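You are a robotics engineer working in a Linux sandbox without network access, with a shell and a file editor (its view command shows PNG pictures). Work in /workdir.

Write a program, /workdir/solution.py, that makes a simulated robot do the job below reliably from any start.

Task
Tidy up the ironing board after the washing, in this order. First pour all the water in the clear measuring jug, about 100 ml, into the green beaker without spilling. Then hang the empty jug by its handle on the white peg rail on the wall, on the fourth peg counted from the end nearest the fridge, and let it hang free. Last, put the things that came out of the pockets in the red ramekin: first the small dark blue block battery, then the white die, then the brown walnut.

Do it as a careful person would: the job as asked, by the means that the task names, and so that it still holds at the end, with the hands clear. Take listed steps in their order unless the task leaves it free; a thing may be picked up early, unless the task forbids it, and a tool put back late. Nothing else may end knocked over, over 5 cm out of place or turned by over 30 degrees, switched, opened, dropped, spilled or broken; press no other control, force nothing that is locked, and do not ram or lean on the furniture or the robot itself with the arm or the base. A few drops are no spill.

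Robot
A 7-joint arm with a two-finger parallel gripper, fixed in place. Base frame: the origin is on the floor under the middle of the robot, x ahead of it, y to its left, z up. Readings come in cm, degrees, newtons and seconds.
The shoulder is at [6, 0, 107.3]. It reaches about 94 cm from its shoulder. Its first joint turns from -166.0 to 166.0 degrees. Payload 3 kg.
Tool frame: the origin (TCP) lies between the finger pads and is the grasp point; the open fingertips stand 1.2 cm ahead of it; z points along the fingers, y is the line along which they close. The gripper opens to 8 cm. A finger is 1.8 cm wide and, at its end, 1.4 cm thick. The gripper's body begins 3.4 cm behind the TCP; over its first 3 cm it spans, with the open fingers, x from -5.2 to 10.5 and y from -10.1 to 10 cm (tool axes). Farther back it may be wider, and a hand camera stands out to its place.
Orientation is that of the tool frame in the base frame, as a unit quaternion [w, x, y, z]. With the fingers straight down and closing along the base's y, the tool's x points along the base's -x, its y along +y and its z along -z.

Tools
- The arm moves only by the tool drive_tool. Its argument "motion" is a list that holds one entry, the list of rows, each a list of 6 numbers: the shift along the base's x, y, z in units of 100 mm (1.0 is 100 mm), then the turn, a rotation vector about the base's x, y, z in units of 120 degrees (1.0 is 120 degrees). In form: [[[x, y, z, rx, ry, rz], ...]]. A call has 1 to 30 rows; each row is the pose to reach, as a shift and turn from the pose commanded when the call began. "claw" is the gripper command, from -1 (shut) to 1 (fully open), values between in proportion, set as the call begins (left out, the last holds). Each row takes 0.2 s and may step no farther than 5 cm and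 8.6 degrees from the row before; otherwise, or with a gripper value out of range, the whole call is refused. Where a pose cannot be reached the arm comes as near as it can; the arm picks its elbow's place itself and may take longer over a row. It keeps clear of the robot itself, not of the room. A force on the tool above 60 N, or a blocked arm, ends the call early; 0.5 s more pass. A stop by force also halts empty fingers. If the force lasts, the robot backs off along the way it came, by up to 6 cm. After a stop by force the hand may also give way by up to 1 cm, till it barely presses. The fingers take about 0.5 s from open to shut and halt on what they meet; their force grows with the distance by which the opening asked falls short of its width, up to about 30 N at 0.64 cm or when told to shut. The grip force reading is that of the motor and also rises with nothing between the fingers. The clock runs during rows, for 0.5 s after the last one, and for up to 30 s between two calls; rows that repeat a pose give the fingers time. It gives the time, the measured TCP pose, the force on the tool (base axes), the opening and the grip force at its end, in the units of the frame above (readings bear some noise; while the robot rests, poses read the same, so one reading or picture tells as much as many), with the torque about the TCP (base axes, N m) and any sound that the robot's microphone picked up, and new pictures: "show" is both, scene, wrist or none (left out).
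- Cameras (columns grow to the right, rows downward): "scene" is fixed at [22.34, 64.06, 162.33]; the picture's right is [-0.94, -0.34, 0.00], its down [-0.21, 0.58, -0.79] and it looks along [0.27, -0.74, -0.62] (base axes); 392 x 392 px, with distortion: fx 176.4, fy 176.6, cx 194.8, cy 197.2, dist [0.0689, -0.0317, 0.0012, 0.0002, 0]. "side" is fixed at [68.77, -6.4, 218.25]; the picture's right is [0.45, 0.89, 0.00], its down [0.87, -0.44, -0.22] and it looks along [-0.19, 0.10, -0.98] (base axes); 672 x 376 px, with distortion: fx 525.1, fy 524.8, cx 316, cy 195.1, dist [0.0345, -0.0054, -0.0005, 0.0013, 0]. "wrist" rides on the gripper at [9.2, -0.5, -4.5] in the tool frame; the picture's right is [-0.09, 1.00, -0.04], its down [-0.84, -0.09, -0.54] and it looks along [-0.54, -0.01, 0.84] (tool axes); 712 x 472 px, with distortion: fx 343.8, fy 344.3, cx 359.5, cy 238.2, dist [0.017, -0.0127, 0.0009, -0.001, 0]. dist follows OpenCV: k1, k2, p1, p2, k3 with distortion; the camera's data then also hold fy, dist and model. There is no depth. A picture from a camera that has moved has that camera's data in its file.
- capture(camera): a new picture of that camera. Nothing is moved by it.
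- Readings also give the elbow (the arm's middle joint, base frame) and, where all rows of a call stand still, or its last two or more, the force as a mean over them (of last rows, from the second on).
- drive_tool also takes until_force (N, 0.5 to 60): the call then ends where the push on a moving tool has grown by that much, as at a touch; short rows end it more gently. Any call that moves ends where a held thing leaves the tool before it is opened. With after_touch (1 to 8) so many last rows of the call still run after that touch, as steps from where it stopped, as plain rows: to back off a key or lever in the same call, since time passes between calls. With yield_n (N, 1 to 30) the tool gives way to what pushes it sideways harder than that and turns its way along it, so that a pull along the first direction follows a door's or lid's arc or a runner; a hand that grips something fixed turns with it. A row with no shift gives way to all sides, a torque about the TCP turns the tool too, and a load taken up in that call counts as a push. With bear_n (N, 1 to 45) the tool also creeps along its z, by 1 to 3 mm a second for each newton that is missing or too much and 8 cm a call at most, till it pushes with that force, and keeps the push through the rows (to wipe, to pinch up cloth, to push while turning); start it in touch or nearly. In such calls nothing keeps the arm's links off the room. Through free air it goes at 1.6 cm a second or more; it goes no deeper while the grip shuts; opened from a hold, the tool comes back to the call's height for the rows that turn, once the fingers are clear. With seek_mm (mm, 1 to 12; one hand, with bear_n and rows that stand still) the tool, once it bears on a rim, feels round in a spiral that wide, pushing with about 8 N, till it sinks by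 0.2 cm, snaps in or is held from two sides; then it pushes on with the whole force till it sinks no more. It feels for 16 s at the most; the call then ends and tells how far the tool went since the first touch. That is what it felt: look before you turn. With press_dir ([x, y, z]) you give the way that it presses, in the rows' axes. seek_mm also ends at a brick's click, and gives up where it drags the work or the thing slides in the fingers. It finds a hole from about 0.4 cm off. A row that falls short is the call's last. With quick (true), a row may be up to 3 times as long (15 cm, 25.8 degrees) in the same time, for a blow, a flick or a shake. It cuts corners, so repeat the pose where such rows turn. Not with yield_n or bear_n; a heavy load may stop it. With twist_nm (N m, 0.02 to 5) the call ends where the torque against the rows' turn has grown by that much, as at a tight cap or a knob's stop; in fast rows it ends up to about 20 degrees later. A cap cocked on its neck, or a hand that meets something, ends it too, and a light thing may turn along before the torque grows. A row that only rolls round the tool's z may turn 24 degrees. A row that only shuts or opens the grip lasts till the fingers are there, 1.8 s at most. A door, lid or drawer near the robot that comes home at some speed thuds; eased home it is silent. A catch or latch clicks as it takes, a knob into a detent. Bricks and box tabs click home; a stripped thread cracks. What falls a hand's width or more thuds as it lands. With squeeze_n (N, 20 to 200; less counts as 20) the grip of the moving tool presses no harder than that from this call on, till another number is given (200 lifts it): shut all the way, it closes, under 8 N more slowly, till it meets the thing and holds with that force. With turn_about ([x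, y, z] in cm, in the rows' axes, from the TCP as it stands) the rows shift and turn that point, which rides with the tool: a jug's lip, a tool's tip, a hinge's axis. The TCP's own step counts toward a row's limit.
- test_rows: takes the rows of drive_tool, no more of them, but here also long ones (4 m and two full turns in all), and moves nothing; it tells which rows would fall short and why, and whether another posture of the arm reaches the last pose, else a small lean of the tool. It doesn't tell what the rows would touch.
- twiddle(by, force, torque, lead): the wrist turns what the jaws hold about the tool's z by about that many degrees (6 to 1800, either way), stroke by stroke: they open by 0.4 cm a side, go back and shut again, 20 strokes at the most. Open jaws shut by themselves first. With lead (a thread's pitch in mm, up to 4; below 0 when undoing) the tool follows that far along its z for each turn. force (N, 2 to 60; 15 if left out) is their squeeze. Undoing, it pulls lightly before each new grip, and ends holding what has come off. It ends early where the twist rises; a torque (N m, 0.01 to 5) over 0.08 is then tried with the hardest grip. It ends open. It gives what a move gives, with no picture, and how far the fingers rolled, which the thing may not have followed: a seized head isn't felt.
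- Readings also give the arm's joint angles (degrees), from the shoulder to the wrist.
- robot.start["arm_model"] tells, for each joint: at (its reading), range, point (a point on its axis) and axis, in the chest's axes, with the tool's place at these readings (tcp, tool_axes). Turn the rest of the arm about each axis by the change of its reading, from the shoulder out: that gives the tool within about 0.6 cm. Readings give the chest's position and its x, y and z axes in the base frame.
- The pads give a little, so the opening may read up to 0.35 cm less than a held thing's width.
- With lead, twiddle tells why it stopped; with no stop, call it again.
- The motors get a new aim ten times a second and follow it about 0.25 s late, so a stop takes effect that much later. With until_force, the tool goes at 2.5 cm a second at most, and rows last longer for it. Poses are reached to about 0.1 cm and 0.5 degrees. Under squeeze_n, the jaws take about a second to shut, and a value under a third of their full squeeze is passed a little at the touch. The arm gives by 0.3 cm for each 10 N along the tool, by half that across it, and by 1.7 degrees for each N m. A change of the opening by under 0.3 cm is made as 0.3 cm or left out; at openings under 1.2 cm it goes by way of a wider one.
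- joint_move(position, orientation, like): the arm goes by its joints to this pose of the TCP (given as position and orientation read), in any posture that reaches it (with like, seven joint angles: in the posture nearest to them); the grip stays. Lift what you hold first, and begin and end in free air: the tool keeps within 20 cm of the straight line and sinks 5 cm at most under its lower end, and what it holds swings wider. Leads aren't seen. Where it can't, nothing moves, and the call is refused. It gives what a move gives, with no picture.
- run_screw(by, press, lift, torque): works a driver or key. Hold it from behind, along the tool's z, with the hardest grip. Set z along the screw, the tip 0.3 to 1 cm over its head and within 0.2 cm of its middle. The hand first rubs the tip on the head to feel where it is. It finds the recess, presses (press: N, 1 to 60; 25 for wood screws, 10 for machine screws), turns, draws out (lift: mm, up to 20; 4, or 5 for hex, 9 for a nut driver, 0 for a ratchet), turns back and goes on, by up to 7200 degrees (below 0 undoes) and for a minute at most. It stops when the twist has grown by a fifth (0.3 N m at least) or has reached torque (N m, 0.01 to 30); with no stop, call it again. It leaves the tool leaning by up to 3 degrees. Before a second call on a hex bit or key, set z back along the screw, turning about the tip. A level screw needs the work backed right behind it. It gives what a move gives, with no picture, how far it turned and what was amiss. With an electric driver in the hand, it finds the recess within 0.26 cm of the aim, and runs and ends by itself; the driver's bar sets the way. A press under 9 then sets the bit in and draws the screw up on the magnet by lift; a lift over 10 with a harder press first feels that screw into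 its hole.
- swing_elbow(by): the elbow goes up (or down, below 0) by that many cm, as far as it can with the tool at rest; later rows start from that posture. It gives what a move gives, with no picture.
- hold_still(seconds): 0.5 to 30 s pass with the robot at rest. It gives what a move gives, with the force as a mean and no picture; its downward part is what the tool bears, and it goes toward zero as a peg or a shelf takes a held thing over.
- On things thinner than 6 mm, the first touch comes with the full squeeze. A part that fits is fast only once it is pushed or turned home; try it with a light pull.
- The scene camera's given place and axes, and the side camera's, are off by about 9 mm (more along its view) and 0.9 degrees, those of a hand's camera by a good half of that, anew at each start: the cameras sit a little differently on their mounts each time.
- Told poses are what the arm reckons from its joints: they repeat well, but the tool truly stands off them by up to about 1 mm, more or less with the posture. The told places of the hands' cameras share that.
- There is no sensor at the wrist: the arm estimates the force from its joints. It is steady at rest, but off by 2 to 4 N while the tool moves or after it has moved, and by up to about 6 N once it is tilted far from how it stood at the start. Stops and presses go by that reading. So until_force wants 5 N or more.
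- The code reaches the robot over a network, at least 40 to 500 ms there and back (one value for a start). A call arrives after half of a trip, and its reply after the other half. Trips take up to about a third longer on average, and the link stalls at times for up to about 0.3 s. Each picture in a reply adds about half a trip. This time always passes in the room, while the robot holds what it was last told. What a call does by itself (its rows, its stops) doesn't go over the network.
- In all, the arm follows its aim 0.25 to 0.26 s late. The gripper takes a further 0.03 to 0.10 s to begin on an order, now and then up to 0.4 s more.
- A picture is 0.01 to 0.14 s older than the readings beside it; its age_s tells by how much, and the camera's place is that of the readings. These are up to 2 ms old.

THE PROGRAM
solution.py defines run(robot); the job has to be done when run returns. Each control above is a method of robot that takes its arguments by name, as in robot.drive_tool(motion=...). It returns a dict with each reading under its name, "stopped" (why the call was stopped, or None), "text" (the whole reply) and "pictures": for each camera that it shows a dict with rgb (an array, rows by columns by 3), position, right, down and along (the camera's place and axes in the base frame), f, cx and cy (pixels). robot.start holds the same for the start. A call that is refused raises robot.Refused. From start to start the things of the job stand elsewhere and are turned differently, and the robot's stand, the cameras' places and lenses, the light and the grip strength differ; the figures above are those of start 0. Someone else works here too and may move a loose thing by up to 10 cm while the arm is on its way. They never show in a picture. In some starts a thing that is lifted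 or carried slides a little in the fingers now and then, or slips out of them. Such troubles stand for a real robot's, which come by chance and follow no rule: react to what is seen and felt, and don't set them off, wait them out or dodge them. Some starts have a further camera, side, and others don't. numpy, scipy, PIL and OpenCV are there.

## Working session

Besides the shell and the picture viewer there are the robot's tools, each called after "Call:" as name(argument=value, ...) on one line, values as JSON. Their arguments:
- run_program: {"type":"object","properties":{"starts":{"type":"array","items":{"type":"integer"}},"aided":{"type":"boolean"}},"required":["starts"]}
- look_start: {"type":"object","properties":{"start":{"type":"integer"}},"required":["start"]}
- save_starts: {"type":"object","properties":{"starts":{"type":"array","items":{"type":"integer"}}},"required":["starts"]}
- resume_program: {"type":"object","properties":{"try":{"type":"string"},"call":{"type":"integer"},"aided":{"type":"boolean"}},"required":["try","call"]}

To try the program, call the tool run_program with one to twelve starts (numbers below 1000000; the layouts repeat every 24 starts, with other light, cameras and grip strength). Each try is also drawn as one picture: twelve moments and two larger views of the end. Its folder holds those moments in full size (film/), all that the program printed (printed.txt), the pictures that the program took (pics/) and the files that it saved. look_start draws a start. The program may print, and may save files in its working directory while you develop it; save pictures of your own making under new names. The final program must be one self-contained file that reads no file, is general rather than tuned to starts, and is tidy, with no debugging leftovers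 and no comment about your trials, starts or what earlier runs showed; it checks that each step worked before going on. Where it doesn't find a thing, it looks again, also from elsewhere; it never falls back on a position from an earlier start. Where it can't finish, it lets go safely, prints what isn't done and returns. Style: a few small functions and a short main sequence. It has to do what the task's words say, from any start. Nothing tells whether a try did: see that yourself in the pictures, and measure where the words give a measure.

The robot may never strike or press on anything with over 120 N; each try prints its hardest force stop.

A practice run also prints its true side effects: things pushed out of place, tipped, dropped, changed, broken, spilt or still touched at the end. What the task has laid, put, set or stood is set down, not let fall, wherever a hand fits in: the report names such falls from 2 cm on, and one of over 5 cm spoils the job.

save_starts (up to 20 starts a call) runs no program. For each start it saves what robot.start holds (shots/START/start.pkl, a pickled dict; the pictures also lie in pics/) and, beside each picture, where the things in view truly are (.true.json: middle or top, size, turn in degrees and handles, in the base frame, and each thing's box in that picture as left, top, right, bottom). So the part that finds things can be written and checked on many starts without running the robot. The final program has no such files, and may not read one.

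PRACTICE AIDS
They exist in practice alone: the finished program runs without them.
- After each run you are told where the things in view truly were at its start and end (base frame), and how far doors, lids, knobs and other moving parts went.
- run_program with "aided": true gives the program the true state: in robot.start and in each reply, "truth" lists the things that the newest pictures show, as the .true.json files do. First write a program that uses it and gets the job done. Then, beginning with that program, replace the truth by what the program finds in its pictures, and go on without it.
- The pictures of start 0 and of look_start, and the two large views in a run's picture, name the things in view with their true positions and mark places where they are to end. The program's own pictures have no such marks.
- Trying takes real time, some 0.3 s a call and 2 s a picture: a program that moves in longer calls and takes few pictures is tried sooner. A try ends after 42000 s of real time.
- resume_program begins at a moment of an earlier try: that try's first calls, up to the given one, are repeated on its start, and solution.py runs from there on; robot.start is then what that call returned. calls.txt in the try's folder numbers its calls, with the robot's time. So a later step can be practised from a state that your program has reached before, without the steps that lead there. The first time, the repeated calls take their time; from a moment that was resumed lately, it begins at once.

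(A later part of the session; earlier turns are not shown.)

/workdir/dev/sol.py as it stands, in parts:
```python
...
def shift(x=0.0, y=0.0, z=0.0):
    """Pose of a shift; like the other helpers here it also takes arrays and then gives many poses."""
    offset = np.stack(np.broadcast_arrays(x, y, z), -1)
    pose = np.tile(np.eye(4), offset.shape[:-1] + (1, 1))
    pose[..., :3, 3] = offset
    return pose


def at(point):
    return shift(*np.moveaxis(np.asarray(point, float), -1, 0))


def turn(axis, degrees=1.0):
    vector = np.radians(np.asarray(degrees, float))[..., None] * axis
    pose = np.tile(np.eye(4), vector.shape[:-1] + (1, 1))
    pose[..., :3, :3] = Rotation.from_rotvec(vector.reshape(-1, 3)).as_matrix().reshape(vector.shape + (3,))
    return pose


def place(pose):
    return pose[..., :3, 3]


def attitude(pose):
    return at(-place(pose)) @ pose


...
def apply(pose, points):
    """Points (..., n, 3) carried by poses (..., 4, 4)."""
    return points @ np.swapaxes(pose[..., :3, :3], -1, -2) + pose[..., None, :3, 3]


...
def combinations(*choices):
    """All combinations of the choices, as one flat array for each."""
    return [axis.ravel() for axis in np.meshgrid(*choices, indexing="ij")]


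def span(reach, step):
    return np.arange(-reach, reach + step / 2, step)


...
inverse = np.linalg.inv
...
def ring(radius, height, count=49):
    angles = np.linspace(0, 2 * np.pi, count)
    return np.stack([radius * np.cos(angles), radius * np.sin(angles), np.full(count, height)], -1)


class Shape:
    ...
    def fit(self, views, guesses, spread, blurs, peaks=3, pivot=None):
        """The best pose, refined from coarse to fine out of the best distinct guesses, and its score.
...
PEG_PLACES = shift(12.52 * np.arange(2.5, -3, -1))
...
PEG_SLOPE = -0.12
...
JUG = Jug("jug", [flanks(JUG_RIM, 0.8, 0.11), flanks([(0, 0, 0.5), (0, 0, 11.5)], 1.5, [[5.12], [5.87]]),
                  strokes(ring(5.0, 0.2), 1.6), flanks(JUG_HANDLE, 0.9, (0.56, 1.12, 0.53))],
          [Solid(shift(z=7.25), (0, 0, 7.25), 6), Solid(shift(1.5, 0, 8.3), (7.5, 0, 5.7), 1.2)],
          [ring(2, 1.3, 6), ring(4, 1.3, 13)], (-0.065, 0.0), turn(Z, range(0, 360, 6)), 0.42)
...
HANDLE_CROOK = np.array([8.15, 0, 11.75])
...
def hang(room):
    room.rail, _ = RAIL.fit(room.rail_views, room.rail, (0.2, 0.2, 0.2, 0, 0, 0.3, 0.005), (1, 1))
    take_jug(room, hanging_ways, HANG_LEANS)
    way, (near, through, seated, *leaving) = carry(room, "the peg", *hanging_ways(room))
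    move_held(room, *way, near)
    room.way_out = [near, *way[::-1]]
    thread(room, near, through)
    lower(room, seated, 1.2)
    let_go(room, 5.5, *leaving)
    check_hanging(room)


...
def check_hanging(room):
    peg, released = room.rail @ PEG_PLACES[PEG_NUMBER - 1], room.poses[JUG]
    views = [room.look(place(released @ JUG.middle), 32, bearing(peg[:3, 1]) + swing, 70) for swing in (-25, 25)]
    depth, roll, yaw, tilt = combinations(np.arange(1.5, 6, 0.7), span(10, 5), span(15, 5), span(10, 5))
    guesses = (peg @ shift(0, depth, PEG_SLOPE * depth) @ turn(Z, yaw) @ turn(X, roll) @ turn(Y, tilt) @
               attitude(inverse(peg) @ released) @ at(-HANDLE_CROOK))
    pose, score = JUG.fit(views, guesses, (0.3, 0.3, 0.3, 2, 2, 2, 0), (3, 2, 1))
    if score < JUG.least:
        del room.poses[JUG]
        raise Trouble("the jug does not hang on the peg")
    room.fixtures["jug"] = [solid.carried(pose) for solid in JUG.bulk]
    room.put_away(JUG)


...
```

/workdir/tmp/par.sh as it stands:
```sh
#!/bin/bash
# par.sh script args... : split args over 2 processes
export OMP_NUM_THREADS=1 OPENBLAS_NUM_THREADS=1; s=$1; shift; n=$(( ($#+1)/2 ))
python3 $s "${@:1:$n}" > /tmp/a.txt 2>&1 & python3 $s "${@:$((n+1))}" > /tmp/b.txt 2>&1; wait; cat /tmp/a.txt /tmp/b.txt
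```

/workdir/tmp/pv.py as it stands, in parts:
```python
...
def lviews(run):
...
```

View /workdir/tmp/o.png

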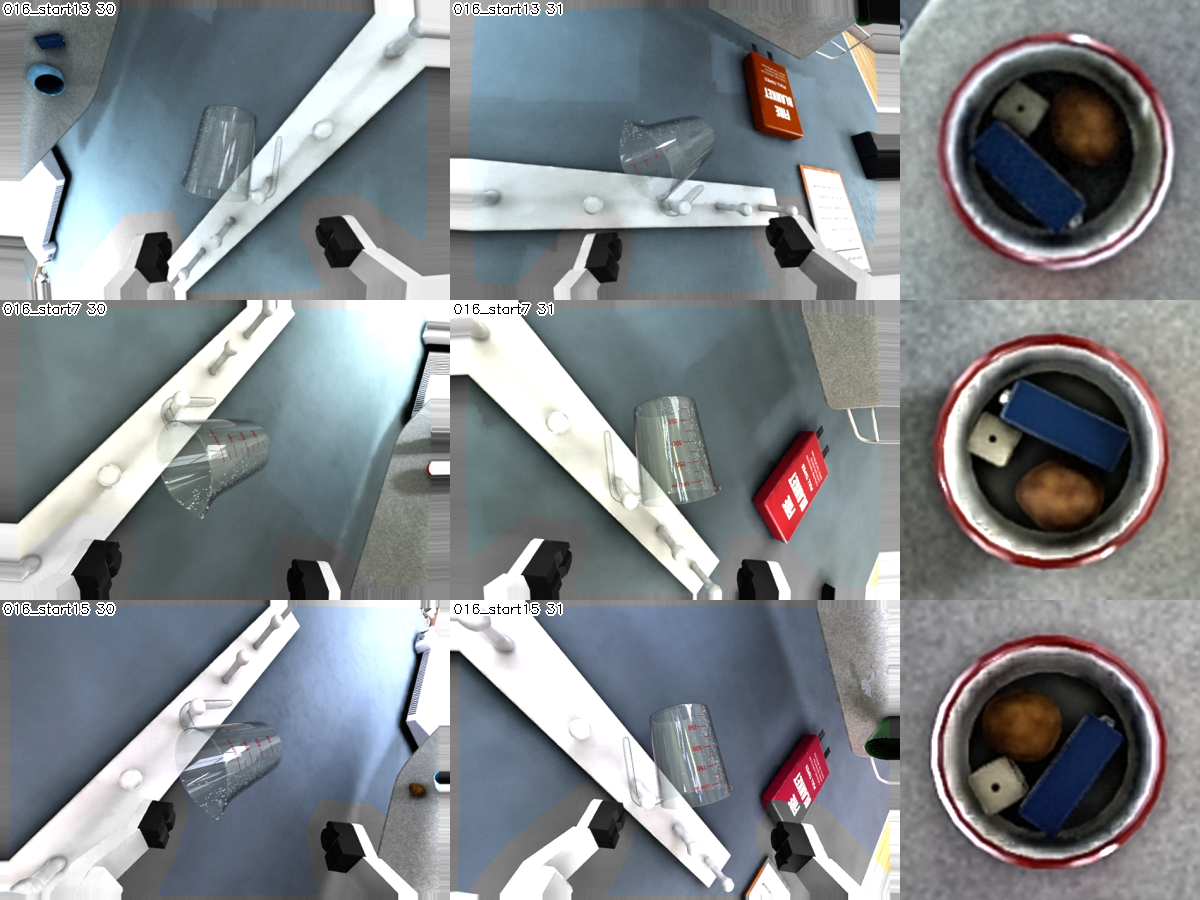

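```bash
cd /workdir; cat > tmp/t38.py <<'E'
from pv import *
for r in sys.argv[1:]:
    V=lviews(r); vs=[V[k] for k,l in enumerate(V.L) if 'check_hanging' in l['tag']][-2:]; l=vs[0].l; peg=l['rail']@PEG_PLACES[3]; p=l['poses']['jug']
    d,roll,yaw,tilt=combinations(np.arange(1.5,6,.7),span(10,5),span(15,5),span(10,5))
    G=peg@shift(0,d,PEG_SLOPE*d)@turn(Z,yaw)@turn(X,roll)@turn(Y,tilt)@attitude(inverse(peg)@p)@at(-HANDLE_CROOK)
    q,s=JUG.fit(vs,G,(.3,.3,.3,2,2,2,0),(3,2,1)); q=inverse(peg)@q; P=apply(q,np.vstack([ring(5.12+.06*z,z) for z in np.linspace(.3,14.4,15)]))
    up=P[P[:,2]>-5.8]; p=inverse(peg)@p
    print(r,round(s,2),'crook',apply(q,HANDLE_CROOK[None])[0],'wall max y',P[:,1].max().round(1),'plate',up[:,1].max().round(1),'y axis',q[:3,1],'released',p[:3,1],'centre',place(q@JUG.middle))
E
tmp/par.sh tmp/t38.py 015_start{0,1,4,6,10} 016_start{7,13,14,15,16,17}
```

```text
015_start0 0.62 crook [-0.13  2.68 -0.46] wall max y 9.1 plate 7.0 y axis [-0.28  0.96 -0.01] released [-0.28  0.96 -0.  ] centre [-0.43  2.5  -9.77]
015_start1 0.61 crook [-0.12  2.82 -0.4 ] wall max y 9.0 plate 7.2 y axis [-0.25  0.97 -0.01] released [-0.27  0.96  0.01] centre [-0.71  2.53 -9.69]
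015_start4 0.5 crook [-0.03  2.56 -0.4 ] wall max y 8.8 plate 7.1 y axis [-0.23  0.97 -0.  ] released [-0.28  0.96  0.  ] centre [-0.52  2.41 -9.7 ]
015_start6 0.6 crook [-0.09  3.74 -0.55] wall max y 9.4 plate 7.3 y axis [-0.33  0.94 -0.08] released [-0.28  0.96  0.  ] centre [-0.7   2.78 -9.79]
015_start10 0.59 crook [-0.08  3.46 -0.55] wall max y 9.4 plate 7.2 y axis [-0.31  0.95 -0.05] released [-0.27  0.96 -0.  ] centre [-0.4   2.83 -9.83]
016_start7 0.69 crook [-0.05  3.93 -0.55] wall max y 9.3 plate 7.3 y axis [-0.34  0.94 -0.1 ] released [-0.27  0.96  0.  ] centre [-0.63  2.76 -9.77]
016_start13 0.6 crook [ 0.08  3.67 -0.5 ] wall max y 9.3 plate 7.1 y axis [-0.34 -0.94  0.09] released [-0.27 -0.96 -0.  ] centre [ 0.53  2.64 -9.75]
016_start14 0.58 crook [-0.11  2.76 -0.48] wall max y 8.8 plate 7.1 y axis [-0.24  0.97 -0.02] released [-0.28  0.96  0.  ] centre [-0.67  2.4  -9.77]
016_start15 0.61 crook [-0.08  2.75 -0.37] wall max y 8.8 plate 7.1 y axis [-0.26  0.97 -0.02] released [-0.27  0.96  0.  ] centre [-0.61  2.38 -9.65]
016_start16 0.58 crook [-0.05  2.58 -0.39] wall max y 8.7 plate 6.8 y axis [-0.27  0.96 -0.03] released [-0.27  0.96 -0.  ] centre [-0.54  2.19 -9.68]
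016_start17 0.6 crook [-0.2   2.6  -0.36] wall max y 9.0 plate 6.8 y axis [-0.29  0.96 -0.02] released [-0.28  0.96  0.  ] centre [-0.47  2.36 -9.66]
```

```bash
cd /workdir && wc -l dev/p*.py && cat dev/build.sh
```

```text
  121 dev/p1_geometry.py
  195 dev/p2_arm.py
  241 dev/p3_vision.py
  151 dev/p4_things.py
  153 dev/p5_room.py
  228 dev/p6_hands.py
  222 dev/p7_job.py
   66 dev/phys1.py
   13 dev/probe.py
 1390 total
#!/bin/bash
cd /workdir; cat dev/p[0-9]*.py > dev/sol.py; cp dev/sol.py solution.py
for f in "$@"; do cat dev/$f.py >> solution.py; done
```

```bash
cd /workdir && cat dev/p1_geometry.py dev/p2_arm.py
```

```text
"""Pour the jug into the beaker, hang it on the fourth peg, and put the pocket things in the ramekin.

Lengths are in cm and angles in degrees; poses are 4 x 4 matrices in the base frame. Things are found
with the wrist camera, by fitting their outlines to pictures from several sides. Each motion is picked
from many candidates that are first traced with a model of the arm and of its surroundings.
"""
import copy
import itertools
from functools import lru_cache, reduce

import cv2
import numpy as np
from scipy.optimize import least_squares
from scipy.spatial.transform import Rotation

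X, Y, Z = np.eye(3)


class Trouble(Exception):
    """A step did not work."""


class NoWay(Trouble):
    """All the motions that would do something are blocked."""


# ---------------------------------------------------------------- geometry

def shift(x=0.0, y=0.0, z=0.0):
    """Pose of a shift; like the other helpers here it also takes arrays and then gives many poses."""
    offset = np.stack(np.broadcast_arrays(x, y, z), -1)
    pose = np.tile(np.eye(4), offset.shape[:-1] + (1, 1))
    pose[..., :3, 3] = offset
    return pose


def at(point):
    return shift(*np.moveaxis(np.asarray(point, float), -1, 0))


def turn(axis, degrees=1.0):
    vector = np.radians(np.asarray(degrees, float))[..., None] * axis
    pose = np.tile(np.eye(4), vector.shape[:-1] + (1, 1))
    pose[..., :3, :3] = Rotation.from_rotvec(vector.reshape(-1, 3)).as_matrix().reshape(vector.shape + (3,))
    return pose


def place(pose):
    return pose[..., :3, 3]


def attitude(pose):
    return at(-place(pose)) @ pose


def bearing(vector):
    return np.degrees(np.arctan2(vector[..., 1], vector[..., 0]))


def length(vector):
    return np.linalg.norm(vector, axis=-1)


def unit(vector):
    return vector / (length(vector)[..., None] + 1e-9)


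def apply(pose, points):
    """Points (..., n, 3) carried by poses (..., 4, 4)."""
    return points @ np.swapaxes(pose[..., :3, :3], -1, -2) + pose[..., None, :3, 3]


def difference(start, end):
    """Shift and rotation vector that lead from one pose to another."""
    spin = end[..., :3, :3] @ np.swapaxes(start[..., :3, :3], -1, -2)
    vector = Rotation.from_matrix(spin.reshape(-1, 3, 3)).as_rotvec(degrees=True)
    return place(end) - place(start), vector.reshape(spin.shape[:-1])


def between(start, end, step, step_degrees):
    """Poses on the straight way to `end`, that one included."""
    offset, spin = difference(start, end)
    count = int(max(length(offset).max() / step, length(spin).max() / step_degrees)) + 1
    return [at(place(start) + part * offset) @ turn(spin, part) @ attitude(start)
            for part in np.arange(1, count + 1) / count]


def combinations(*choices):
    """All combinations of the choices, as one flat array for each."""
    return [axis.ravel() for axis in np.meshgrid(*choices, indexing="ij")]


def span(reach, step):
    return np.arange(-reach, reach + step / 2, step)


def disc(radius, step):
    points = np.stack(combinations(span(radius, step), span(radius, step), 0), -1)
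    return points[length(points) <= radius]


inverse = np.linalg.inv
FINGERS_DOWN = turn(Y, 180)


class Solid:
    """A box about a pose, widened in its x-y plane by a radius; with no width it is a cylinder."""

    def __init__(self, pose, half_size, radius=0.0):
        self.pose, self.into, self.half_size, self.radius = pose, inverse(pose), np.array(half_size, float), radius

    def carried(self, pose):
        return Solid(pose @ self.pose, self.half_size, self.radius)

    def distance(self, points):
        beyond = np.abs(apply(self.into, points)) - self.half_size
        side = np.hypot(np.maximum(beyond[..., 0], 0), np.maximum(beyond[..., 1], 0)) - self.radius
        end = beyond[..., 2]
        return np.hypot(np.maximum(side, 0), np.maximum(end, 0)) + np.minimum(np.maximum(side, end), 0)


# ---------------------------------------------------------------- the arm

# Balls (x, y, z, radius) that cover the gripper's body and the flange, in the tool frame.
HAND_BALLS = np.array([(0, y, z, 2.2) for y in np.linspace(-8.3, 8.3, 7) for z in (-5.3, -8.8)] + [
    (-3.6, 0, -6.3, 2.5), (6, 0, -8.5, 1.2), (1.3, -7.3, -13, 2.3), (-1.3, -7.3, -13, 2.3),
    (0, 7.5, -11.5, 1.5), (0, 0, -13.5, 4.9), (0, 0, -19, 5.2), (0, 0, -26, 5.5)])
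# The arm's foot, the mast and the mast's head: middle from the shoulder, half size, radius.
STAND = [((0, 0, -20), (0, 0, 28), 11), ((-22, 18, 5), (0, 0, 40), 5), ((-21, 20, 47.5), (0, 0, 5), 10.5)]
EASY_RANGE = np.array([(-155, 155), (-90, 90), (-150, 150), (26, 160), (-155, 155), (10, 145), (-203, 113)])
HOME = np.array([0, -22, 0, 85, 0, 117, 0.0])


def fingers(openings):
    """Balls that cover the fingers, for each of the openings."""
    return np.array([[(0, side * (opening / 2 + y), z, 1.0) for side in (-1, 1) for y, z in ((0.6, 0.1), (1.7, -2.2))]
                     for opening in np.atleast_1d(openings)])


class ArmModel:
    """Kinematics and clearance of the arm, for many postures (n, 7) at once."""

    def __init__(self, start, camera_mount):
        model, chest = start["arm_model"], np.array(start["chest position"])
        self.zero, self.axes = np.array(model["at"]), unit(np.array(model["axis"]))
        self.points = np.array(model["point"]) + chest
        self.tool = at(model["tcp"] + chest)
        self.tool[:3, :3] = Rotation.from_matrix(np.transpose(model["tool_axes"])).as_matrix()
        self.shoulder = self.points[0]
        self.hand = np.vstack([HAND_BALLS, [*place(camera_mount @ shift(z=-1.6)), 2.5]])
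        self.stand = [Solid(at(self.shoulder + middle), *size) for middle, *size in STAND]

    def forward(self, joints):
        """Tool poses, and a point on each joint's axis with that axis."""
        pose, points, axes = shift(np.zeros(len(joints))), [], []
        turns = at(self.points) @ turn(self.axes, joints - self.zero) @ at(-self.points)
        for i in range(7):
            points.append(pose[:, :3, :3] @ self.points[i] + place(pose))
            axes.append(pose[:, :3, :3] @ self.axes[i])
            pose = pose @ turns[:, i]
        return pose @ self.tool, np.stack(points, 1), np.stack(axes, 1)

    def solve(self, joints, goal, rounds):
        """Postures near `joints` that reach the goals, and whether they do."""
        for _ in range(rounds):
            pose, points, axes = self.forward(joints)
            offset, spin = difference(pose, goal)
            error = np.hstack([offset / 30, np.radians(spin)])
            effect = np.concatenate([np.cross(axes, place(pose)[:, None] - points) / 30, axes], 2)
            normal = np.swapaxes(effect, 1, 2) @ effect + 1e-3 * np.eye(6)
            step = np.degrees(effect @ np.linalg.solve(normal, error[..., None]))[..., 0]
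            joints = joints + step / np.maximum(1, np.abs(step).max(1, keepdims=True) / 20)
            joints[:, 3] = np.maximum(joints[:, 3], 18)
        return joints, length(error) < 0.02

    def postures(self, goals):
        """Postures with different elbow places for the goals, and the goal that each belongs to."""
        index, swing = combinations(np.arange(len(goals)), (-45, 0, 45))
        seeds = np.tile([0, 20, 0, 85, 0, 75, -45.0], (len(index), 1))
        seeds[:, 0] = bearing(place(goals[index] @ shift(z=-20)) - self.shoulder) + swing
        seeds[:, 2] = -swing
        joints, reached = self.solve(seeds, goals[index], 20)
        joints[:, 6] = (joints[:, 6] + 225) % 360 - 225
        return index[reached], joints[reached]

    def margins(self, joints, solids, tip):
        """How far the arm's parts are from solids and its joints from their ends, in units of a fair margin.

        `tip` are the balls that cover the fingers and what they hold.
        """
        pose, points, axes = self.forward(joints)
        elbow, wrist, bulge = points[:, 3], points[:, 5], 7 * axes[:, 5]
        links = np.stack([wrist, wrist + bulge, wrist + bulge - 12 * axes[:, 4], wrist - 24 * axes[:, 4], elbow], 1)
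        centres = np.concatenate([links, apply(pose, self.hand[:, :3]), apply(pose, tip[..., :3])], 1)
        radii = np.r_[7, 7, 6, 8, 11, self.hand[:, 3], tip[0, :, 3]]
        gaps = reduce(np.minimum, (solid.distance(centres) for solid in self.stand + solids)) - radii
        slack = np.minimum(joints - EASY_RANGE[:, 0], EASY_RANGE[:, 1] - joints)
        return np.hstack([gaps / (0.8 + radii / 5), slack / 12])

    def strain(self, joints, solids, tip, leeway=0.0):
        """The cost of postures for their narrow margins; infinite where there is none."""
        nearness = np.exp(-np.maximum(self.margins(joints, solids, tip) + leeway, 0))
        cost = 3 * length(nearness[:, :-7]) + nearness[:, -7:].sum(1) + (joints[:, 2] / 150) ** 2
        return np.where(nearness.max(1) < 1, cost, np.inf)

    def trace(self, costs, joints, path, solids, tip):
        """Costs with those of driving along paths (a list of pose arrays) added, and the postures at the end."""
        costs, joints, worst = costs.copy(), joints.copy(), np.zeros(len(joints))
        for start, end in zip([self.forward(joints)[0], *path], path):
            for goal in between(start, end, 4, 12):
                live = np.isfinite(costs + worst)
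                if live.any():
                    moved, reached = self.solve(joints[live], goal[live], 3)
                    step = np.abs(moved - joints[live]).max(1)
                    worst[live] = np.maximum(worst[live], self.strain(moved, solids, tip[live]))
                    costs[live] += np.where(reached & (step < 35), step / 400, np.inf)
                    joints[live] = moved
        return costs + worst, joints

    def route(self, start, goal, solids, tip):
        """Postures that lead clear from one to another: directly, or by way of two drawn-in ones."""
        ends, random = np.array([start, goal]), np.random.default_rng(0)
        leeway = np.maximum(0.2 - self.margins(start[None], solids, tip), 0)
        strains = self.strain(np.linspace(start, goal, 30), solids, tip, leeway)
        if strains.max() < strains[[0, -1]].max() + 1:
            return ends
        homes = np.array([np.r_[q[0] + q[2] * np.cos(np.radians(q[1])), HOME[1:6], q[6]] for q in ends])
        stops = ends + random.random((200, 2, 1)) * (homes - ends + random.normal(0, 20, (200, 2, 7)))
        ways = np.array([(start, *pair, goal) for pair in stops])
        postures = np.linspace(ways[:, :-1], ways[:, 1:], 16, axis=2).reshape(-1, 7)
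        costs = self.strain(postures, solids, tip, leeway).reshape(len(ways), -1).mean(1)
        costs += length(np.diff(ways, axis=1)).sum(1) / 400
        return ways[np.argmin(costs)] if np.isfinite(costs).any() else None


def cheapest(costs, what):
    if not np.isfinite(costs).any():
        raise NoWay(f"there is no clear way to {what}")
    return int(np.argmin(costs))


class Arm:
    """The robot's controls, in terms of poses."""

    def __init__(self, robot):
        self.robot, self.reading = robot, robot.start
        self.mount = inverse(self.pose) @ camera_pose(robot.start["pictures"]["wrist"])
        self.model = ArmModel(robot.start, self.mount)

    @property
    def pose(self):
        spin = Rotation.from_quat(np.roll(self.reading["orientation"], -1)).as_rotvec(degrees=True)
        return at(self.reading["position"]) @ turn(spin)

    @property
    def joints(self):
        return np.array(self.reading["joint angles"], float)

    @property
    def opening(self):
        return self.reading["grip_width"]

    def reached(self, pose):
        offset, spin = difference(self.pose, pose)
        return not self.reading["stopped"] and length(offset) < 0.7 and length(spin) < 2.5

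    def drive(self, *path, step=3.0, step_degrees=6.0, **options):
        """Drive straight from pose to pose; tell whether the last one was reached unhindered."""
        poses = [pose for start, end in zip([self.pose, *path], path)
                 for pose in between(start, end, step, step_degrees)] + [path[-1]]
        for first in range(0, len(poses), 30):
            offset, spin = difference(self.pose, np.array(poses[first:first + 30]))
            self.reading = self.robot.drive_tool(motion=[np.hstack([offset / 10, spin / 120]).tolist()], **options)
            if not self.reached(poses[first:first + 30][-1]):
                return False
        return True

    def go(self, *path, **options):
        if not self.drive(*path, **options):
            raise Trouble(f"the arm did not get through ({self.reading['stopped'] or 'it fell short'})")

    def ease(self, pose, force, slack):
        """Drive slowly to a pose, but only till a touch; tell whether the tool got within `slack` of it."""
        self.drive(pose, step=0.5, until_force=force)
        return length(place(self.pose) - place(pose)) < slack

    def grip(self, opening):
        self.reading = self.robot.drive_tool(motion=[[[0.0] * 6] * 4], claw=min(opening / 4 - 1, 1))

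    def rest(self, seconds):
        self.reading = self.robot.hold_still(seconds=seconds)

    def travel(self, postures, costs, solids, what):
        """Go by the joints to the cheapest posture to which the way is clear; tell which one that is."""
        for choice in np.argsort(costs)[:min(8, np.isfinite(costs).sum())]:
            way = self.model.route(self.joints, postures[choice], solids, fingers(self.opening))
            if way is not None and all(map(self.set_joints, way[1:])):
                return choice
        raise NoWay(f"there is no clear way to {what}")

    def set_joints(self, goal):
        """Go to a posture in short moves; where the robot refuses one, the tool is driven along its way."""
        count = int(np.ceil((np.abs(goal - self.joints) / ([40] * 6 + [100])).max()))
        for joints in np.linspace(self.joints, goal, count + 1)[1:]:
            poses = self.model.forward(np.linspace(self.joints, joints, 4)[1:])[0]
            quaternion = np.roll(Rotation.from_matrix(poses[-1, :3, :3]).as_quat(), 1)
            try:
                self.reading = self.robot.joint_move(position=place(poses[-1]).tolist(),
                                                     orientation=quaternion.tolist(), like=joints.tolist())
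            except self.robot.Refused:
                self.drive(*poses)
            if not self.reached(poses[-1]):
                return False
        return True
```

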